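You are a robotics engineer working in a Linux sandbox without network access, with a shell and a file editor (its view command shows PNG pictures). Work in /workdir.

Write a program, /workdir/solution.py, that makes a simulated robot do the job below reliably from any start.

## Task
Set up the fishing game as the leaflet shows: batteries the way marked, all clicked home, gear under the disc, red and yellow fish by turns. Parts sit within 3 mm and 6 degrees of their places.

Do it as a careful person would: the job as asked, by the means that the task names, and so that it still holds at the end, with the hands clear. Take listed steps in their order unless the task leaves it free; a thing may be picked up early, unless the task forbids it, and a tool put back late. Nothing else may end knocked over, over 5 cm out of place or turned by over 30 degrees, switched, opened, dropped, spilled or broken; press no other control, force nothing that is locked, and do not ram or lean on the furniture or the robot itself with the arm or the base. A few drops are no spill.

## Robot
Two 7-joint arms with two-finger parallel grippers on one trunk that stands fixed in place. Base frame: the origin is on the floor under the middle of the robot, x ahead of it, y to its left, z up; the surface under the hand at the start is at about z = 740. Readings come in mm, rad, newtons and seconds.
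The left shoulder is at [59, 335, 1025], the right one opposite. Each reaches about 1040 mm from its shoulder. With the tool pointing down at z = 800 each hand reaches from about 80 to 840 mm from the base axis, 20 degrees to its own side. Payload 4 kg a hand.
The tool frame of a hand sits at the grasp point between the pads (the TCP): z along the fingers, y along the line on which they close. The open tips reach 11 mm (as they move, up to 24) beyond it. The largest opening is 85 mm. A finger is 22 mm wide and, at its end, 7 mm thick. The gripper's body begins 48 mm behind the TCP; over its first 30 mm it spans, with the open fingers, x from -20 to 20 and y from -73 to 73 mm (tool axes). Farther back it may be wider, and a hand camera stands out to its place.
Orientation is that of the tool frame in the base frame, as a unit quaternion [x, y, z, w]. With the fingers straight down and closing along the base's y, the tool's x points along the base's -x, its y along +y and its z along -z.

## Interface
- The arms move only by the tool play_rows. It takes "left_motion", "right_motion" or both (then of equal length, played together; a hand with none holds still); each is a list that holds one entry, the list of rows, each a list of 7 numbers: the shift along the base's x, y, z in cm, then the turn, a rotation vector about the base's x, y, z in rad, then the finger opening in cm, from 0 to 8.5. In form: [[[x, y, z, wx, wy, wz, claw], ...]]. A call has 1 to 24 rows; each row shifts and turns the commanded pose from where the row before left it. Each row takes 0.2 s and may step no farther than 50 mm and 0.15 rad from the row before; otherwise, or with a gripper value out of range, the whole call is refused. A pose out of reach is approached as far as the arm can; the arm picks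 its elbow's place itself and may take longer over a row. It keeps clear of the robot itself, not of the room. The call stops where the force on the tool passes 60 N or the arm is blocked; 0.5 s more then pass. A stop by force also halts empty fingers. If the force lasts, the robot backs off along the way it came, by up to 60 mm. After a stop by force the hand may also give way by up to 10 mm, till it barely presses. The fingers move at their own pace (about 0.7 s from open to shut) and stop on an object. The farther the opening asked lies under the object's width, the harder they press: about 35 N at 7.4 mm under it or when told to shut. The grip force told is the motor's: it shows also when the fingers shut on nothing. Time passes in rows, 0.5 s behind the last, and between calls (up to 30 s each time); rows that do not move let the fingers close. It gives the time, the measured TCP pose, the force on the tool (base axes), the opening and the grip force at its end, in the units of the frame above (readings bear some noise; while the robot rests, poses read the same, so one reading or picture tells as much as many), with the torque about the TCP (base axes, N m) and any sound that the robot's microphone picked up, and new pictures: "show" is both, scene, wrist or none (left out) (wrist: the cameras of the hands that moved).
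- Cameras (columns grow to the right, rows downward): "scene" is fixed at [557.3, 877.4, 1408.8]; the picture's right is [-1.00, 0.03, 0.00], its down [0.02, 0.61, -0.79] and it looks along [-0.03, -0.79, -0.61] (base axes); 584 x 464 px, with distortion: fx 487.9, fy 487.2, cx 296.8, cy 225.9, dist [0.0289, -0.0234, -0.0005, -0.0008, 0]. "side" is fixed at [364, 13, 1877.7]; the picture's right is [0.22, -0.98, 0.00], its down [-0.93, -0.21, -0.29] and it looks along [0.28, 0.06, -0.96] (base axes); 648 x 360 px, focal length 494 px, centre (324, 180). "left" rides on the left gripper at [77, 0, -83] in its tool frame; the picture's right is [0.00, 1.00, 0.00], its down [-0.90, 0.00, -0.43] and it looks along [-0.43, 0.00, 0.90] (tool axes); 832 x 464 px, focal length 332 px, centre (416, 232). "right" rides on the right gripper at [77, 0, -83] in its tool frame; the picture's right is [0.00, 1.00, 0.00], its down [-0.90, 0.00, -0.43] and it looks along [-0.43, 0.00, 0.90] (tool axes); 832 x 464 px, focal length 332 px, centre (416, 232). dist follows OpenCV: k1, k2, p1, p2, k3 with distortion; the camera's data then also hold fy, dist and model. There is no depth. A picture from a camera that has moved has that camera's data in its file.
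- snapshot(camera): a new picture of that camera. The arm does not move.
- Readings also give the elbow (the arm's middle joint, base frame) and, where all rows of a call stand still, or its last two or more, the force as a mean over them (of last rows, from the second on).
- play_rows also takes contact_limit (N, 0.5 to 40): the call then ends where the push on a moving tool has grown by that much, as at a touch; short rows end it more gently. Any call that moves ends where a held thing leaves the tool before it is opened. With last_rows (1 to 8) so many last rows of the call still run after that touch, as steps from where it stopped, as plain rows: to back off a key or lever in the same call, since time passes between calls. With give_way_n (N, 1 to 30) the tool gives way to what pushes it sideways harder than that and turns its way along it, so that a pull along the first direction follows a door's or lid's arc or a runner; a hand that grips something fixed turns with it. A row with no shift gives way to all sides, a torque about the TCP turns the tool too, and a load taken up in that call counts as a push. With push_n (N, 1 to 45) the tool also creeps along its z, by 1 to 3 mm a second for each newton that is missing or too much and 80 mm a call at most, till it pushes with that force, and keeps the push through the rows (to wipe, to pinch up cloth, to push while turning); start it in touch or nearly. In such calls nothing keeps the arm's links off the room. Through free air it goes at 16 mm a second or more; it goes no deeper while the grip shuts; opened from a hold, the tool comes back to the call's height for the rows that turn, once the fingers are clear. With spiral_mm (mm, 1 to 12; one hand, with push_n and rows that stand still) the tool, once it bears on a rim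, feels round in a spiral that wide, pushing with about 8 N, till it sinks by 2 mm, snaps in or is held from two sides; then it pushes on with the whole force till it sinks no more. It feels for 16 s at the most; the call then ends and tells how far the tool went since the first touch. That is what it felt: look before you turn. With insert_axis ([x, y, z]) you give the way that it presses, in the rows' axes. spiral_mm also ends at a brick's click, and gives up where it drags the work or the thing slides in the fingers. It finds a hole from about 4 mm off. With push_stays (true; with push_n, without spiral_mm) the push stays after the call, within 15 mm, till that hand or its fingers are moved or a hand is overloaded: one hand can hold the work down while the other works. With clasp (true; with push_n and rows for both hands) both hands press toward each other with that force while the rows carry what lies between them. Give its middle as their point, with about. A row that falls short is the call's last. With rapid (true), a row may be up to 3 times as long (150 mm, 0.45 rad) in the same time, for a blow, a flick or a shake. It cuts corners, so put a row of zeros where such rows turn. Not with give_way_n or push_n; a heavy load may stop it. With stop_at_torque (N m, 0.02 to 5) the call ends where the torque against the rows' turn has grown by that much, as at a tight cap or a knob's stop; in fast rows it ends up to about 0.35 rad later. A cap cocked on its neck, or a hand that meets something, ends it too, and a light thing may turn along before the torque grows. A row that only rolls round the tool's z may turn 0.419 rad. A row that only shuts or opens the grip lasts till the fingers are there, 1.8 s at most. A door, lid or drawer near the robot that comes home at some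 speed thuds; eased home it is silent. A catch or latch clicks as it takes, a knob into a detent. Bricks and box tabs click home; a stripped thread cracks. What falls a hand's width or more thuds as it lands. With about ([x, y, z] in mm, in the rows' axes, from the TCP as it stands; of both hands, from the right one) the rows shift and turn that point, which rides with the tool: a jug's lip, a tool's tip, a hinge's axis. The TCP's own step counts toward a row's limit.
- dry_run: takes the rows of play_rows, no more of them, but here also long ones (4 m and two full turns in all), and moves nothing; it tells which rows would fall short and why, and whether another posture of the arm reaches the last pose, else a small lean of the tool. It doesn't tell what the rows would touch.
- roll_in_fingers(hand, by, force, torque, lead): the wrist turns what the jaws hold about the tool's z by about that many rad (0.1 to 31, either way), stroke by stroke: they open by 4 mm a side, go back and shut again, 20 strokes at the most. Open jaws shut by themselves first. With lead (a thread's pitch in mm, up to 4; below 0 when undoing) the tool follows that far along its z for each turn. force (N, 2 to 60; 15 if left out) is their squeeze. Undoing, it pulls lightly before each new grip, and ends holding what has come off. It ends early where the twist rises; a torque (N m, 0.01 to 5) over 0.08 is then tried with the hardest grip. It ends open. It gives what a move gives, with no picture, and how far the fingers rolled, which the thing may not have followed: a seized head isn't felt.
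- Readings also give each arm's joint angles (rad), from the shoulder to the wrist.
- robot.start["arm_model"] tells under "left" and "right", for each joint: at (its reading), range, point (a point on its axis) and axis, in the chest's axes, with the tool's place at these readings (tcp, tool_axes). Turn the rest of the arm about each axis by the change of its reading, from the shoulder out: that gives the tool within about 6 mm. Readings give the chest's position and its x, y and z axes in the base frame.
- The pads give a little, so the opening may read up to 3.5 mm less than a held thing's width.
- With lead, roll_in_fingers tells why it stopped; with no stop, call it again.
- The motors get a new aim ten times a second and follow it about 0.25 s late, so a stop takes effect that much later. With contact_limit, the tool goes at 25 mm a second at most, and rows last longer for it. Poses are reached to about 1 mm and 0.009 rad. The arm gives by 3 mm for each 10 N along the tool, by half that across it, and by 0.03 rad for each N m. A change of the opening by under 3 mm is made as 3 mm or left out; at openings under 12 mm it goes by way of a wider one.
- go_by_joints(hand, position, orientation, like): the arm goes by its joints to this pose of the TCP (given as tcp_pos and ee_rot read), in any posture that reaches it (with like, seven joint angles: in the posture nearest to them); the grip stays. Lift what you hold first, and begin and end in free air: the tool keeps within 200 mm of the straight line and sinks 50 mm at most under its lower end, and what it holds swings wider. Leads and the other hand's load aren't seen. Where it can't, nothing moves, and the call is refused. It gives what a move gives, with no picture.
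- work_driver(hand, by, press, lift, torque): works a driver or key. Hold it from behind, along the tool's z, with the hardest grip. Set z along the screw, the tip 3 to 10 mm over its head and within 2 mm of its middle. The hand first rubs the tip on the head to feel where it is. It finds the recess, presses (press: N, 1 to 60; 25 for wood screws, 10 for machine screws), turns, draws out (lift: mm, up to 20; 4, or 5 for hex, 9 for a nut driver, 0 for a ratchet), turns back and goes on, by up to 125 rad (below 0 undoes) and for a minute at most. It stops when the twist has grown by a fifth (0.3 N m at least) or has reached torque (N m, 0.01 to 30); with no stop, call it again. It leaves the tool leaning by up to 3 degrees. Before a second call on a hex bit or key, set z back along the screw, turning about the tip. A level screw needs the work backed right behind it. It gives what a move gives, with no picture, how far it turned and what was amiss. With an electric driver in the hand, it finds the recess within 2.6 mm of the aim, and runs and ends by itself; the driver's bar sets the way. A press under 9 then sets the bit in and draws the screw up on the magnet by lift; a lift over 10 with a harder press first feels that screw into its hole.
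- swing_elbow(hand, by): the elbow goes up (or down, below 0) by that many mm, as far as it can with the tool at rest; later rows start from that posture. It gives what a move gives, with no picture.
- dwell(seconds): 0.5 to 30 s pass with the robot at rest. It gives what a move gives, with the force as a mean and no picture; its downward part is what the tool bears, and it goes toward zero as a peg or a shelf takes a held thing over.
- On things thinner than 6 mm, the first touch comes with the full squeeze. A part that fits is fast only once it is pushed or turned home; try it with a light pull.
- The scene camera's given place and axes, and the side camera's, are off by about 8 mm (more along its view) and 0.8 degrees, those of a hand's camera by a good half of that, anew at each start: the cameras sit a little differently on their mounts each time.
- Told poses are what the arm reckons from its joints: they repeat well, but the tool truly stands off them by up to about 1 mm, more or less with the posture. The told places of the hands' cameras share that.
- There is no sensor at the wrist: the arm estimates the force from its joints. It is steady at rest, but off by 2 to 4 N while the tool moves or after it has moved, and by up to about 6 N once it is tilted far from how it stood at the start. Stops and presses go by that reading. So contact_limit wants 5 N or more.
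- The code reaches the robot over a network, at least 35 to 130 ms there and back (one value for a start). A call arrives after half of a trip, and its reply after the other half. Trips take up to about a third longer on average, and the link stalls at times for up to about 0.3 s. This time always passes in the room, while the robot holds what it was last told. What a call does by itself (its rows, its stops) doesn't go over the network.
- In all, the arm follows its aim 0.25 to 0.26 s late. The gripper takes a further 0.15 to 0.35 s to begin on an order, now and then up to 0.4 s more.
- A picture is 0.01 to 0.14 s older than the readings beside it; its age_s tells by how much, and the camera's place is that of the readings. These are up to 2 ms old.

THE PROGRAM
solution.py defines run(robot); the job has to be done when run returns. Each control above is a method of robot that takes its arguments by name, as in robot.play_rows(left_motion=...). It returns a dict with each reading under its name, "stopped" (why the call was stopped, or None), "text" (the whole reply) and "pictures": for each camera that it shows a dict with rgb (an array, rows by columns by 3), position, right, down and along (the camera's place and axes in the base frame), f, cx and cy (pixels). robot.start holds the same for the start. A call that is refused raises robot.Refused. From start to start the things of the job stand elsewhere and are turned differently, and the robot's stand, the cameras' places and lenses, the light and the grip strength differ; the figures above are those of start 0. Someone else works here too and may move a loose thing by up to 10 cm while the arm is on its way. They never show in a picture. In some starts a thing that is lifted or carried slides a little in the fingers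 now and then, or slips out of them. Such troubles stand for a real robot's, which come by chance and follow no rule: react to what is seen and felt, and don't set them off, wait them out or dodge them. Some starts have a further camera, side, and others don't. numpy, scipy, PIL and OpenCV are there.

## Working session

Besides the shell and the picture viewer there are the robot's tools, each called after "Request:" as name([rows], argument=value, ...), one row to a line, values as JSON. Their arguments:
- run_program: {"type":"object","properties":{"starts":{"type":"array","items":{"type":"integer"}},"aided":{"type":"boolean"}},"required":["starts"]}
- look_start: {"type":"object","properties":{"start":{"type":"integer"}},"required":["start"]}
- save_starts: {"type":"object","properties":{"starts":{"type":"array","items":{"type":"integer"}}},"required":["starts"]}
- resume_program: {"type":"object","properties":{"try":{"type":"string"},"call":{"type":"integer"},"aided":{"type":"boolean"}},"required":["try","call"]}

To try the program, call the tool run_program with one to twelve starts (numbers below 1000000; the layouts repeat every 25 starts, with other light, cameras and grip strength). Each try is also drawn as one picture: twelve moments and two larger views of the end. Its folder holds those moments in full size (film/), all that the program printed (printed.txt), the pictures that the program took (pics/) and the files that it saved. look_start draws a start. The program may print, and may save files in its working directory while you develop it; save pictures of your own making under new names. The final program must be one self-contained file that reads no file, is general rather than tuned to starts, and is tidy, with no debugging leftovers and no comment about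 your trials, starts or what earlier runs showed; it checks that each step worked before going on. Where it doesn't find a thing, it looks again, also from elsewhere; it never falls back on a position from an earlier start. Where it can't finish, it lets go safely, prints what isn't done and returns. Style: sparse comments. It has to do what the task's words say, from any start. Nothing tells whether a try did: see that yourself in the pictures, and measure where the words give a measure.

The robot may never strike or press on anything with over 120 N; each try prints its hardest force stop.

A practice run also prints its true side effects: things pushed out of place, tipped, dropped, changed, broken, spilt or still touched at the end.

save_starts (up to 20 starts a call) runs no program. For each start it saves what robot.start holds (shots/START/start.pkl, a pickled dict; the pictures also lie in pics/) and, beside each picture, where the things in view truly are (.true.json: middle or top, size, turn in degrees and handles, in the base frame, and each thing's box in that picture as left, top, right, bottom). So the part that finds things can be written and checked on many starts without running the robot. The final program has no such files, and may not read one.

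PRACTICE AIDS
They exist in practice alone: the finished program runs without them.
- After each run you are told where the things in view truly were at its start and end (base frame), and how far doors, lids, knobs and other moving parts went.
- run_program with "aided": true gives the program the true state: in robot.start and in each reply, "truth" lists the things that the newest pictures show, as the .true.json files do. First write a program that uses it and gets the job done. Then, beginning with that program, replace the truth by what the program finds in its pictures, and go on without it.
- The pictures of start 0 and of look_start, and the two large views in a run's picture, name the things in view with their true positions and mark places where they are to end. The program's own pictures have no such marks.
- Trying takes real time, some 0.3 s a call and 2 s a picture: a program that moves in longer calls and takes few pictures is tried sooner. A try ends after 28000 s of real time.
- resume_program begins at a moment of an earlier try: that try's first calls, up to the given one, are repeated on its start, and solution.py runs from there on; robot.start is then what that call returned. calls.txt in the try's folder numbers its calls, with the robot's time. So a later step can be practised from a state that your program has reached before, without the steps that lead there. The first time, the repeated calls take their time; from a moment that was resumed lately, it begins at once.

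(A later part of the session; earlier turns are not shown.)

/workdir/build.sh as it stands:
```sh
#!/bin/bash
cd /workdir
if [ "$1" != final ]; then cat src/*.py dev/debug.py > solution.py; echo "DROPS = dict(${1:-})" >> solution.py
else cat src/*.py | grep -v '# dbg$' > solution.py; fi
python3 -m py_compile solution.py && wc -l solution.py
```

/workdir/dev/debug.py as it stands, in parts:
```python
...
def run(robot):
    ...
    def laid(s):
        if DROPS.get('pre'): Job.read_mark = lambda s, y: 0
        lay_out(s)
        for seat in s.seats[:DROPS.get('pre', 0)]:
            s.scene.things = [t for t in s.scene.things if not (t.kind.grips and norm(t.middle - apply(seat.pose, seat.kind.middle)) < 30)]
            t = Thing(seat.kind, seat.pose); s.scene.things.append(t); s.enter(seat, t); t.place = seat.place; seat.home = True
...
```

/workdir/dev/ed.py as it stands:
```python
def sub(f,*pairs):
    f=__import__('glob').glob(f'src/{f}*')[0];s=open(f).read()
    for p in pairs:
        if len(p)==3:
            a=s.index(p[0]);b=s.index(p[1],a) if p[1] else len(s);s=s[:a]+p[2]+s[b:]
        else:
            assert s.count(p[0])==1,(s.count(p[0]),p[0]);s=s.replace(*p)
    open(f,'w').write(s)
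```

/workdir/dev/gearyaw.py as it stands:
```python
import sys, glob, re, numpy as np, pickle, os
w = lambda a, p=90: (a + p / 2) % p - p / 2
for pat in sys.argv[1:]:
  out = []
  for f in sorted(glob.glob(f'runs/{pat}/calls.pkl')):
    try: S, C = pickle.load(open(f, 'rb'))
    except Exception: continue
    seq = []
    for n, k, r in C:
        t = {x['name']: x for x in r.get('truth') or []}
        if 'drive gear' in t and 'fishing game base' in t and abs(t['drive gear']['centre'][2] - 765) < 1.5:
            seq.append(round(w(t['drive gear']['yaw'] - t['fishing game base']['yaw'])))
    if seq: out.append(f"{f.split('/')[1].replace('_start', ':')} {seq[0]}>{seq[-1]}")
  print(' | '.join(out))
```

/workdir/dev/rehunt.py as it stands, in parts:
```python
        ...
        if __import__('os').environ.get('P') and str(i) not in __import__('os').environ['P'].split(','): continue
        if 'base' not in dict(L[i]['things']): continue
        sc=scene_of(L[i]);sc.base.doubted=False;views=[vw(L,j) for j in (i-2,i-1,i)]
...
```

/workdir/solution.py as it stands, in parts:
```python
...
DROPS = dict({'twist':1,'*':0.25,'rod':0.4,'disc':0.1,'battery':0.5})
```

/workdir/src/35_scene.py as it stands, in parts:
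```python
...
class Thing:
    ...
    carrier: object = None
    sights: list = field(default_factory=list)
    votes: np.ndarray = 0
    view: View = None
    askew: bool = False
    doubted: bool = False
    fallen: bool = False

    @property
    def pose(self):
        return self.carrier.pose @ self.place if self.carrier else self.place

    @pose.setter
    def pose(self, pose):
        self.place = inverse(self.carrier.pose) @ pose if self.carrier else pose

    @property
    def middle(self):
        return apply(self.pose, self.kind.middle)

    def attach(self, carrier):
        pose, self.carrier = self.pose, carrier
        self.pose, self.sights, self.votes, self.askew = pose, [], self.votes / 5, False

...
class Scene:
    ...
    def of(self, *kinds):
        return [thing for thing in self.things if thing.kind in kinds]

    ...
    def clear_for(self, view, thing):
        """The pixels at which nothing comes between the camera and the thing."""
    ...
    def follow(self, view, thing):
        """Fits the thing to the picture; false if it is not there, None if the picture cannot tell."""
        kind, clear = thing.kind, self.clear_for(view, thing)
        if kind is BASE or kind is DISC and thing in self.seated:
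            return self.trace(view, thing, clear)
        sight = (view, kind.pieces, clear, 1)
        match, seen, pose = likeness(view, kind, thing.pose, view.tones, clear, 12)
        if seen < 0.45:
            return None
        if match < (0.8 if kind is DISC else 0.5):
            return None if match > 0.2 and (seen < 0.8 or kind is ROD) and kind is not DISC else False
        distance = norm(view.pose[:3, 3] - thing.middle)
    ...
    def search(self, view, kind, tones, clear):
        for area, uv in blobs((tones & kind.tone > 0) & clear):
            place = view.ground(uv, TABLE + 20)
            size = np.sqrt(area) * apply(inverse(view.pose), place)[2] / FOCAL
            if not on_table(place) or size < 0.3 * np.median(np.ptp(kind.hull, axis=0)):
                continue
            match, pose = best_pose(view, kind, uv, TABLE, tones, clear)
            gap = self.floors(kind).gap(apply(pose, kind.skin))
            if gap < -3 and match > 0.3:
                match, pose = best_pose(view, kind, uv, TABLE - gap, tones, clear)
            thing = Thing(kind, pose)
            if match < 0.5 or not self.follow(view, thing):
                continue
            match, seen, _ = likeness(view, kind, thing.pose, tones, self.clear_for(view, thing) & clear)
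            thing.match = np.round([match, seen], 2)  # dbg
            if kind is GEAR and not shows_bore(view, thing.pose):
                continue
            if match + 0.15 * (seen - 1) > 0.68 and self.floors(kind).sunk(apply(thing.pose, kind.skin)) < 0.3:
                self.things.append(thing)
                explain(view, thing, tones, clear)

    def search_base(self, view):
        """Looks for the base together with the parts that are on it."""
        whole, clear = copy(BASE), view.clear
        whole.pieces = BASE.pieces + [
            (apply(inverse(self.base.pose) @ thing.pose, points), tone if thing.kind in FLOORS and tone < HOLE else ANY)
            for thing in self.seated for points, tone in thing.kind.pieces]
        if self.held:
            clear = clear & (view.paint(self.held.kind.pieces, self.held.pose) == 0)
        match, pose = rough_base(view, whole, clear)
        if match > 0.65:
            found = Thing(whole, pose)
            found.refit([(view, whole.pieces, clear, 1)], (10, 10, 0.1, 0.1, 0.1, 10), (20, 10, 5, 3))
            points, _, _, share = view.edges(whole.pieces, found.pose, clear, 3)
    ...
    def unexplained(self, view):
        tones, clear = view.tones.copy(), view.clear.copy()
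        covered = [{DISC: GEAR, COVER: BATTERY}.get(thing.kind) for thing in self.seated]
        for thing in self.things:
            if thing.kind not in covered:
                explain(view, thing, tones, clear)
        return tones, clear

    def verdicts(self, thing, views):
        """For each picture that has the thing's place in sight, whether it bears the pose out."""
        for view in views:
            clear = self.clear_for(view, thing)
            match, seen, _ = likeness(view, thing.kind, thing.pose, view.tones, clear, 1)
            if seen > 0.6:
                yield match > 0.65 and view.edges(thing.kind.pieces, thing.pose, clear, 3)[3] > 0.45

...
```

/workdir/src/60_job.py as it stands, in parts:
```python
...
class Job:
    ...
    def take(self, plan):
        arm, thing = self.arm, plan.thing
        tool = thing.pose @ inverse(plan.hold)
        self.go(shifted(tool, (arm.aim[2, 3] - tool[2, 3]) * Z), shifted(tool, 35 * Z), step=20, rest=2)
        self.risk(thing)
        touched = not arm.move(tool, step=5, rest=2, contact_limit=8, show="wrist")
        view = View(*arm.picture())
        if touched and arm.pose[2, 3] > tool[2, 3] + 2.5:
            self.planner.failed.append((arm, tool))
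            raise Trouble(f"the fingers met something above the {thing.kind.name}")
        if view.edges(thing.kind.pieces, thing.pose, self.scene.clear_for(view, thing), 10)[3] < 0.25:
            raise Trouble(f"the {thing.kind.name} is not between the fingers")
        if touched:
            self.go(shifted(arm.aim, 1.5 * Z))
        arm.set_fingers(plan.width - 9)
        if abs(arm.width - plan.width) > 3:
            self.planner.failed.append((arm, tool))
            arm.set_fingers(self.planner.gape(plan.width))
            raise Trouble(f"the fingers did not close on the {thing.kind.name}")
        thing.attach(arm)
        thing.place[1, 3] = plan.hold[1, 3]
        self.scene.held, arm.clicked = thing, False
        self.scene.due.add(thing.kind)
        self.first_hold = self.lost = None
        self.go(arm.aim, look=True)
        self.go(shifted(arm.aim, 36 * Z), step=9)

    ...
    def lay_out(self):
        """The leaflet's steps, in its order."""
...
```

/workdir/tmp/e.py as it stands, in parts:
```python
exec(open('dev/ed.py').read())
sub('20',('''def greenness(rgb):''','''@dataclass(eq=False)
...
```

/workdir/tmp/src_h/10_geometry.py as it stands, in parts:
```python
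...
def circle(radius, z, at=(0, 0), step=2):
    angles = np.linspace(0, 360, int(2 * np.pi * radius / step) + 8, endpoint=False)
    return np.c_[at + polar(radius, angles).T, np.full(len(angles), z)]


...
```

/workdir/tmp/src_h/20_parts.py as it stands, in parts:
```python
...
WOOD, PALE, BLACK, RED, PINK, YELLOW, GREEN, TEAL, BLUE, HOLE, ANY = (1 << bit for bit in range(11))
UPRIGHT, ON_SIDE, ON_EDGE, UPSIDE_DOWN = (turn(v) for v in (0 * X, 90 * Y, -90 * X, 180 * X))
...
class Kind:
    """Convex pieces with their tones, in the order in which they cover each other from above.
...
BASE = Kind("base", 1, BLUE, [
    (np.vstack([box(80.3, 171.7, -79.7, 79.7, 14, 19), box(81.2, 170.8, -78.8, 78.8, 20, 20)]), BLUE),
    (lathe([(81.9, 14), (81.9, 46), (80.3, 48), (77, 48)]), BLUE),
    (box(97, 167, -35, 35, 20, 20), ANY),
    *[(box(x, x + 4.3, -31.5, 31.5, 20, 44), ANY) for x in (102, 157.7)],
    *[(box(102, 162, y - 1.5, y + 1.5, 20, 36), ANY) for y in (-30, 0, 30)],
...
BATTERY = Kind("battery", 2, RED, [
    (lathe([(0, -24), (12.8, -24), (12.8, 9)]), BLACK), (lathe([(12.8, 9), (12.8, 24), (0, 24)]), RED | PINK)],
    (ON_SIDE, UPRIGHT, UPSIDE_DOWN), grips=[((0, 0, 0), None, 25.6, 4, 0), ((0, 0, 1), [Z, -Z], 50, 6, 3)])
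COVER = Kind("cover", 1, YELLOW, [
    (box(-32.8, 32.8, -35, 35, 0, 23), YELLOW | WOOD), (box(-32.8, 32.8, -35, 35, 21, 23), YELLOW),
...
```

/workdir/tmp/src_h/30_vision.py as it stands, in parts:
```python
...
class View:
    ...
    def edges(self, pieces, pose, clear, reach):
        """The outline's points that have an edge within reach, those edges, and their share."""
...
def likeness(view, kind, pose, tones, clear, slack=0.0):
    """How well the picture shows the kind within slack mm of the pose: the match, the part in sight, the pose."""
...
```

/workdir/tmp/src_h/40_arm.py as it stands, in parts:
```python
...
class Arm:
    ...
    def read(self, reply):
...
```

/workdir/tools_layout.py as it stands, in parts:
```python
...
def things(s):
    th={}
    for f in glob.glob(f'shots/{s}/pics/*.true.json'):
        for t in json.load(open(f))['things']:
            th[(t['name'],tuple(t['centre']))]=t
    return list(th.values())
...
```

View /workdir/tmp/a.png

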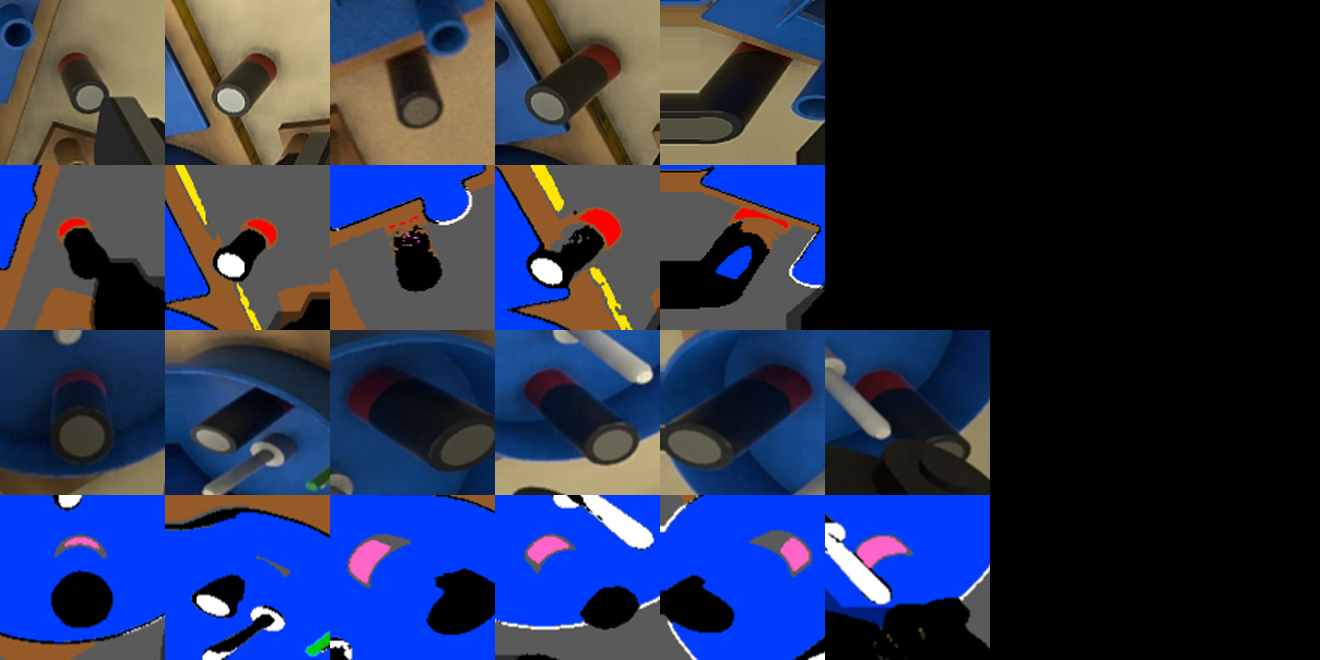

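```bash
cd /workdir && export OMP_NUM_THREADS=1 && python3 - <<'E'
exec(open('dev/ed.py').read())
sub('20', ('''COVER = Kind("cover"''', '''UPTURNED_BATTERY = Kind("battery", 2, BLACK, [
    (circle(9.5, -24), ANY), (circle(12.8, -24), BLACK), (BATTERY.skin, ANY)], (UPSIDE_DOWN,), grips=BATTERY.grips)
COVER = Kind("cover"'''))
sub('35', ('''    def attach(self, carrier):''', '''    @property
    def guise(self):
        """The kind that it looks like: the side of an upturned battery mirrors what is round it."""
        return UPTURNED_BATTERY if self.kind is BATTERY and self.pose[2, 2] < -0.95 else self.kind

    def attach(self, carrier):'''),
('''        kind, clear = thing.kind, self.clear_for(view, thing)
        if kind is BASE''', '''        kind, clear = thing.guise, self.clear_for(view, thing)
        if kind is BASE'''),
('''likeness(view, thing.kind, thing.pose, view.tones, clear, 1)''', '''likeness(view, thing.guise, thing.pose, view.tones, clear, 1)'''),
('''view.edges(thing.kind.pieces, thing.pose, clear, 3)[3] > 0.45''', '''view.edges(thing.guise.pieces, thing.pose, clear, 3)[3] > 0.45'''),
('''                self.things.append(thing)
                return

''', '''                self.things.append(thing)
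                return
        if kind is BATTERY:
            self.hunt_upturned(views)

    def hunt_upturned(self, views):
        for view in views:
            self.search(view, UPTURNED_BATTERY, *self.unexplained(view))
            for thing in self.of(UPTURNED_BATTERY):
                thing.kind = BATTERY
                verdicts = [self.follow(other, thing) for other in views]
                if verdicts.count(True) < 2 or False in verdicts:
                    self.things.remove(thing)

'''))
sub('60', ('''if view.edges(thing.kind.pieces, thing.pose, self.scene.clear_for(view, thing), 10)''', '''if view.edges(thing.guise.pieces, thing.pose, self.scene.clear_for(view, thing), 10)'''))
E
sed -i "s/        if 'base' not in dict(L\[i\]\['things'\]): continue/        if 'base' not in dict(L[i].get('things', [])) or __import__('os').environ.get('K', kind.name) != kind.name: continue/" dev/rehunt.py
nproc; (K=battery python3 dev/rehunt.py '031_start721' > tmp/r1 2>&1 & K=battery python3 dev/rehunt.py '031_start722' > tmp/r2 2>&1 & K=battery python3 dev/rehunt.py '024*' > tmp/r3 2>&1 &  K=battery python3 dev/rehunt.py '031_start70*' > tmp/r4 2>&1 & wait); cat tmp/r1 tmp/r2 tmp/r3 tmp/r4
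```

```text
1
start721 25 battery 17s [0.94 1.  ] False [ 655. -276.  764.] t180 d [ 0.8 -0.   1.1] true tilt 90
start721 39 battery 1s [0.79 1.  ] False [ 662. -234.  764.] t180 d [ 0.9  3.9 -1. ] true tilt 95
start721 42 battery 1s
start721 45 battery 1s
start721 48 battery 1s
start721 51 battery 1s
start721 54 battery 1s
start721 57 battery 1s
start721 60 battery 0s
start722 17 battery 15s 0.86 False [ 440. -139.  753.] t90 d [-0.  -0.8 -0.2] true tilt 108
start722 35 battery 1s [0.77 1.  ] False [658. -51. 786.] t171 d [-0.4 -1.6  1.6] true tilt 96
start722 49 battery 1s [0.72 1.  ] False [656. -50. 784.] t180 d [-2.5 -0.7 -0.1] true tilt 96
start722 52 battery 1s
start722 55 battery 1s [0.79 0.99] False [653. -48. 784.] t180 d [-4.9  0.8 -0.1] true tilt 96
start722 58 battery 1s
start722 61 battery 1s
start722 64 battery 1s
start722 67 battery 1s
start722 70 battery 1s
start418 23 battery 12s 0.89 False [ 796. -194.  753.] t90 d [-0.1  0.6 -0.2] true tilt 6
start507 17 battery 20s
start507 29 battery 7s 0.57 False [615. 100. 772.] t90 d [  6.   74.  -12.7] true tilt 90
start507 60 battery 7s
start507 75 battery 0s
start507 78 battery 0s
start507 81 battery 0s
start507 84 battery 0s
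start507 87 battery 0s
start507 90 battery 8s
start507 93 battery 0s
start507 96 battery 0s
start511 25 battery 6s 0.88 False [ 457. -250.  753.] t90 d [ 1.  -0.2 -0.2] true tilt 15
start516 25 battery 7s 0.89 False [ 735. -124.  753.] t90 d [ 0.4 -0.9 -0.2] true tilt 5
start701 24 battery 15s 0.82 False [683. -53. 764.] t0 d [ 0.1  0.4 -1. ] true tilt 90
start702 17 battery 12s 0.78 False [ 552. -257.  760.] t109 d [0.1 0.2 0.8] true tilt 75
start705 17 battery 7s 0.86 False [463. -19. 753.] t90 d [ 0.1  0.8 -0.2] true tilt 3
start705 34 battery 8s [0.9 1. ] False [ 745. -239.  764.] t180 d [ 0.2 -0.4  1.1] true tilt 91
```

```bash
cd /workdir && python3 - <<'E'
p='dev/debug.py'
s=open(p).read()
s=s.replace("""        lay_out(s)
""","""        lay_out(s); del s.seats[DROPS.get('until', 99):]
""",1)
open(p,'w').write(s)
E
./build.sh "{'pre':1,'until':2}"
```

```text
2175 solution.py
```

Request:
resume_program(try="031_start722", call=94, aided=true)

```text
start 722: the program ran to its end; ended at 526 s after 123 calls; force stops 0; side effects: none; picture: runs/032_start722/film.png
truly, at the start (base frame, mm): fishing game base middle [575.0, -18.0, 776.0], turned 174.0 degrees; drive gear middle [443.0, -262.0, 745.0], turned 92.0 degrees; pond disc middle [480.0, 206.0, 760.0], turned -11.0 degrees; red toy fish middle [729.0, 129.0, 760.0], turned -154.0 degrees; yellow toy fish middle [707.0, 228.0, 760.0], turned 133.0 degrees; red toy fish middle [746.0, 302.0, 760.0], turned -119.0 degrees; yellow toy fish middle [468.0, 419.0, 760.0], turned 152.0 degrees; red toy fish middle [605.0, 391.0, 760.0], turned 141.0 degrees; yellow toy fish middle [675.0, 300.0, 760.0], turned 94.0 degrees; toy fishing rod middle [664.0, -199.0, 820.0], turned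 -85.0 degrees; toy fishing rod middle [669.0, -255.0, 820.0], turned -85.0 degrees; round battery middle [767.0, -261.0, 753.0], turned 85.0 degrees; round battery middle [436.0, -152.0, 753.0], turned 54.0 degrees; battery cover middle [665.0, -428.0, 758.0], turned -136.0 degrees; hub cap middle [844.0, -353.0, 749.0], turned -133.0 degrees
truly, at the end (base frame, mm): fishing game base middle [576.0, -18.0, 776.0], turned 174.0 degrees; drive gear middle [443.0, -262.0, 745.0], turned 92.0 degrees; pond disc middle [480.0, 206.0, 760.0], turned -11.0 degrees; red toy fish middle [729.0, 129.0, 760.0], turned -154.0 degrees; yellow toy fish middle [707.0, 228.0, 760.0], turned 133.0 degrees; red toy fish middle [746.0, 302.0, 760.0], turned -119.0 degrees; yellow toy fish middle [468.0, 419.0, 760.0], turned 152.0 degrees; red toy fish middle [605.0, 391.0, 760.0], turned 141.0 degrees; yellow toy fish middle [675.0, 300.0, 760.0], turned 94.0 degrees; toy fishing rod middle [664.0, -199.0, 820.0], turned -85.0 degrees; toy fishing rod middle [669.0, -255.0, 820.0], turned -85.0 degrees; round battery middle [488.0, 6.0, 773.0], turned 174.0 degrees; round battery middle [484.0, -23.0, 773.0], turned 173.0 degrees; battery cover middle [665.0, -428.0, 758.0], turned -136.0 degrees; hub cap middle [844.0, -353.0, 749.0], turned -133.0 degrees; parts holder middle [615.0, -232.0, 760.0], turned -85.0 degrees
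```

Request:
resume_program(try="031_start721", call=71, aided=true)

```text
start 721: the program ran to its end; ended at 499 s after 146 calls; force stops 0; side effects: none; picture: runs/033_start721/film.png
truly, at the start (base frame, mm): fishing game base middle [581.0, -135.0, 776.0], turned 3.0 degrees; drive gear middle [403.0, -374.0, 745.0], turned -83.0 degrees; pond disc middle [565.0, 137.0, 760.0], turned -131.0 degrees; red toy fish middle [792.0, 127.0, 760.0], turned 94.0 degrees; yellow toy fish middle [772.0, 69.0, 760.0], turned -106.0 degrees; red toy fish middle [897.0, 138.0, 760.0], turned 109.0 degrees; yellow toy fish middle [407.0, 228.0, 760.0], turned -62.0 degrees; red toy fish middle [452.0, 290.0, 760.0], turned -176.0 degrees; yellow toy fish middle [651.0, 331.0, 760.0], turned 131.0 degrees; toy fishing rod middle [590.0, -274.0, 820.0], turned -92.0 degrees; toy fishing rod middle [588.0, -330.0, 820.0], turned -92.0 degrees; round battery middle [691.0, -383.0, 753.0], turned 70.0 degrees; round battery middle [668.0, -309.0, 753.0], turned 84.0 degrees; battery cover middle [545.0, -575.0, 758.0], turned 70.0 degrees; hub cap middle [564.0, -434.0, 749.0], turned -115.0 degrees; parts holder middle [538.0, -300.0, 760.0], turned -92.0 degrees
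truly, at the end (base frame, mm): fishing game base middle [581.0, -135.0, 776.0], turned 3.0 degrees; drive gear middle [403.0, -374.0, 745.0], turned -83.0 degrees; pond disc middle [565.0, 137.0, 760.0], turned -131.0 degrees; red toy fish middle [792.0, 127.0, 760.0], turned 94.0 degrees; yellow toy fish middle [772.0, 69.0, 760.0], turned -106.0 degrees; red toy fish middle [897.0, 138.0, 760.0], turned 109.0 degrees; yellow toy fish middle [407.0, 228.0, 760.0], turned -62.0 degrees; red toy fish middle [452.0, 290.0, 760.0], turned -176.0 degrees; yellow toy fish middle [651.0, 331.0, 760.0], turned 131.0 degrees; toy fishing rod middle [590.0, -274.0, 820.0], turned -92.0 degrees; toy fishing rod middle [588.0, -330.0, 820.0], turned -92.0 degrees; round battery middle [670.0, -116.0, 773.0], turned 3.0 degrees; round battery middle [671.0, -146.0, 773.0], turned 3.0 degrees; battery cover middle [545.0, -575.0, 758.0], turned 70.0 degrees; hub cap middle [564.0, -434.0, 749.0], turned -115.0 degrees; parts holder middle [538.0, -300.0, 760.0], turned -92.0 degrees
```

```bash
cd /workdir && for r in 032_start722 033_start721; do echo == $r; grep -v 'held\|in_place\|lined\|scene\|calib' runs/$r/out.txt | cut -c1-150 | head -30; done
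```

```text
== 032_start722
286s p9 c28 DONE battery cpu 0
403s p23 c67   HUNT battery [ 720 -140] (0s)  askew False [485.7 -23.1 773. ] yaw 173 tilt 90 TRUE d[ 1.7 -0.1 -0. ] yaw 173.0 tilt 112 [0.8 1. ] aske
403s p23 c67   plan battery 8.3 (0.7s) right w 25.6 [647.8 -43.1 803.8] yaw -38 tilt 40 -> TABLE [366.1  73.1 762.6] yaw 135 tilt 50 | thing [655.5 -4
420s p24 c74   plan battery 7.8 (0.7s) right w 25.6 [649.8 -45.1 803.2] yaw -35 tilt 40 -> TABLE [366.1  73.1 762.6] yaw 135 tilt 50 | thing [657.8 -5
425s p25 c76   plan battery 7.8 (0.6s) right w 25.6 [651.8 -46.4 803.4] yaw -36 tilt 40 -> TABLE [366.1  73.1 762.6] yaw 135 tilt 50 | thing [659.7 -5
435s p27 c81  took w 25.7
458s p30 c93  put battery short 2.3 TRUE d[-0.8 -0.1 -0.3] yaw -44.0 tilt 0
458s p30 c93   plan battery 0.6 (0.1s) right w 25.6 [378.2  61.9 772.6] yaw 136 tilt 0 -> seat [489.1   5.8 806.6] yaw -6 tilt 0 | thing [378.2  61.9 
464s p31 c96   plan battery 0.2 (0.1s) right w 25.6 [377.8  62.4 772.6] yaw 136 tilt 0 -> seat [488.3   6.5 806.6] yaw -6 tilt 0 | thing [377.8  62.4 
474s p33 c101  took w 25.7
498s p36 c111  put battery short -0.4 TRUE d[ 0.6 -0.5  0.6] yaw 174.0 tilt 1
504s p36 c113    TEXT heard: snap
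506s p37 c115  press True short -0.0 TRUE d[ 0.5 -0.5 -0.3] yaw 174.0 tilt 4
506s p37 c115 DONE battery cpu 20
526s p39 c122 END 230 MB
== 033_start721
230s p9 c33 DONE battery cpu 0
230s p9 c33   plan battery 8.0 (0.7s) right w 25.6 [ 659.  -237.6  782.7] yaw 89 tilt 45 -> TABLE [455.4  42.9 764.1] yaw -45 tilt 45 | thing [ 658.8 
352s p24 c77   HUNT battery [ 720 -140] (0s)  askew False [ 669.1 -115.7  772.6] yaw 3 tilt 90 TRUE d[-0.9  0.3 -0.4] yaw 3.0 tilt 2 [0.8 1. ] askew F
352s p24 c77   plan battery 7.7 (0.7s) right w 25.6 [ 664.6 -245.6  782.7] yaw -77 tilt 45 -> TABLE [514.6  42.9 764.1] yaw -45 tilt 45 | thing [ 662.
366s p25 c82   plan battery 8.8 (0.7s) right w 25.6 [ 667.2 -247.5  781.6] yaw -67 tilt 50 -> TABLE [515.3  42.1 765.5] yaw -45 tilt 40 | thing [ 662.
370s p26 c84   plan battery 8.9 (0.7s) right w 25.6 [ 666.5 -244.5  783.7] yaw 118 tilt 40 -> TABLE [514.   43.5 762.6] yaw 135 tilt 50 | thing [ 661.
380s p27 c88   plan battery 8.9 (0.7s) right w 25.6 [ 665.9 -243.9  783.6] yaw 122 tilt 40 -> TABLE [514.   43.5 762.6] yaw 135 tilt 50 | thing [ 660.
385s p28 c90   plan battery 8.5 (0.7s) right w 25.6 [ 663.  -247.9  781.8] yaw -72 tilt 50 -> TABLE [515.3  42.1 765.5] yaw -45 tilt 40 | thing [ 659.
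394s p29 c94   plan battery 7.9 (0.7s) right w 25.6 [ 666.  -247.6  781.6] yaw -71 tilt 50 -> TABLE [456.2  42.1 765.5] yaw -45 tilt 40 | thing [ 661.
398s p30 c96   plan battery 8.6 (0.6s) right w 25.6 [ 666.4 -248.   781.7] yaw -69 tilt 50 -> TABLE [456.2  42.1 765.5] yaw -45 tilt 40 | thing [ 661.
408s p32 c101  took w 25.6
428s p35 c111  put battery short -0.1 TRUE d[ 0.2  0.8 -0.1] yaw -43.0 tilt 163
428s p35 c111   plan battery 0.5 (0.1s) right w 25.6 [469.2  31.8 772.8] yaw 137 tilt 0 -> seat [ 671.4 -146.   806.7] yaw -177 tilt 0 | thing [469.2 
440s p36 c117   plan battery 0.1 (0.1s) right w 25.6 [468.6  32.3 772.7] yaw 137 tilt 0 -> seat [ 671.4 -146.   806.7] yaw -177 tilt 0 | thing [468.7 
449s p38 c122  took w 25.6
465s p41 c130  put battery short 0.2 TRUE d[-0.7  0.5 -0.2] yaw 3.0 tilt 158
471s p41 c132    TEXT heard: snap
474s p42 c134  press True short -0.5 TRUE d[-0.7  0.5 -0.2] yaw 3.0 tilt 158
474s p42 c134 DONE battery cpu 23
499s p44 c145 END 240 MB
```

```bash
cd /workdir
rm -rf tmp/src_i; cp -r src tmp/src_i; ./build.sh "{'*':0.3,'rod':0.5,'disc':0.25,'battery':0.6,'cover':0.4,'gear':0.4,'hub cap':0.5}"; df -h /workdir | tail -1
```

```text
2175 solution.py
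/dev/vda        252G   17G   65G  20% /
```

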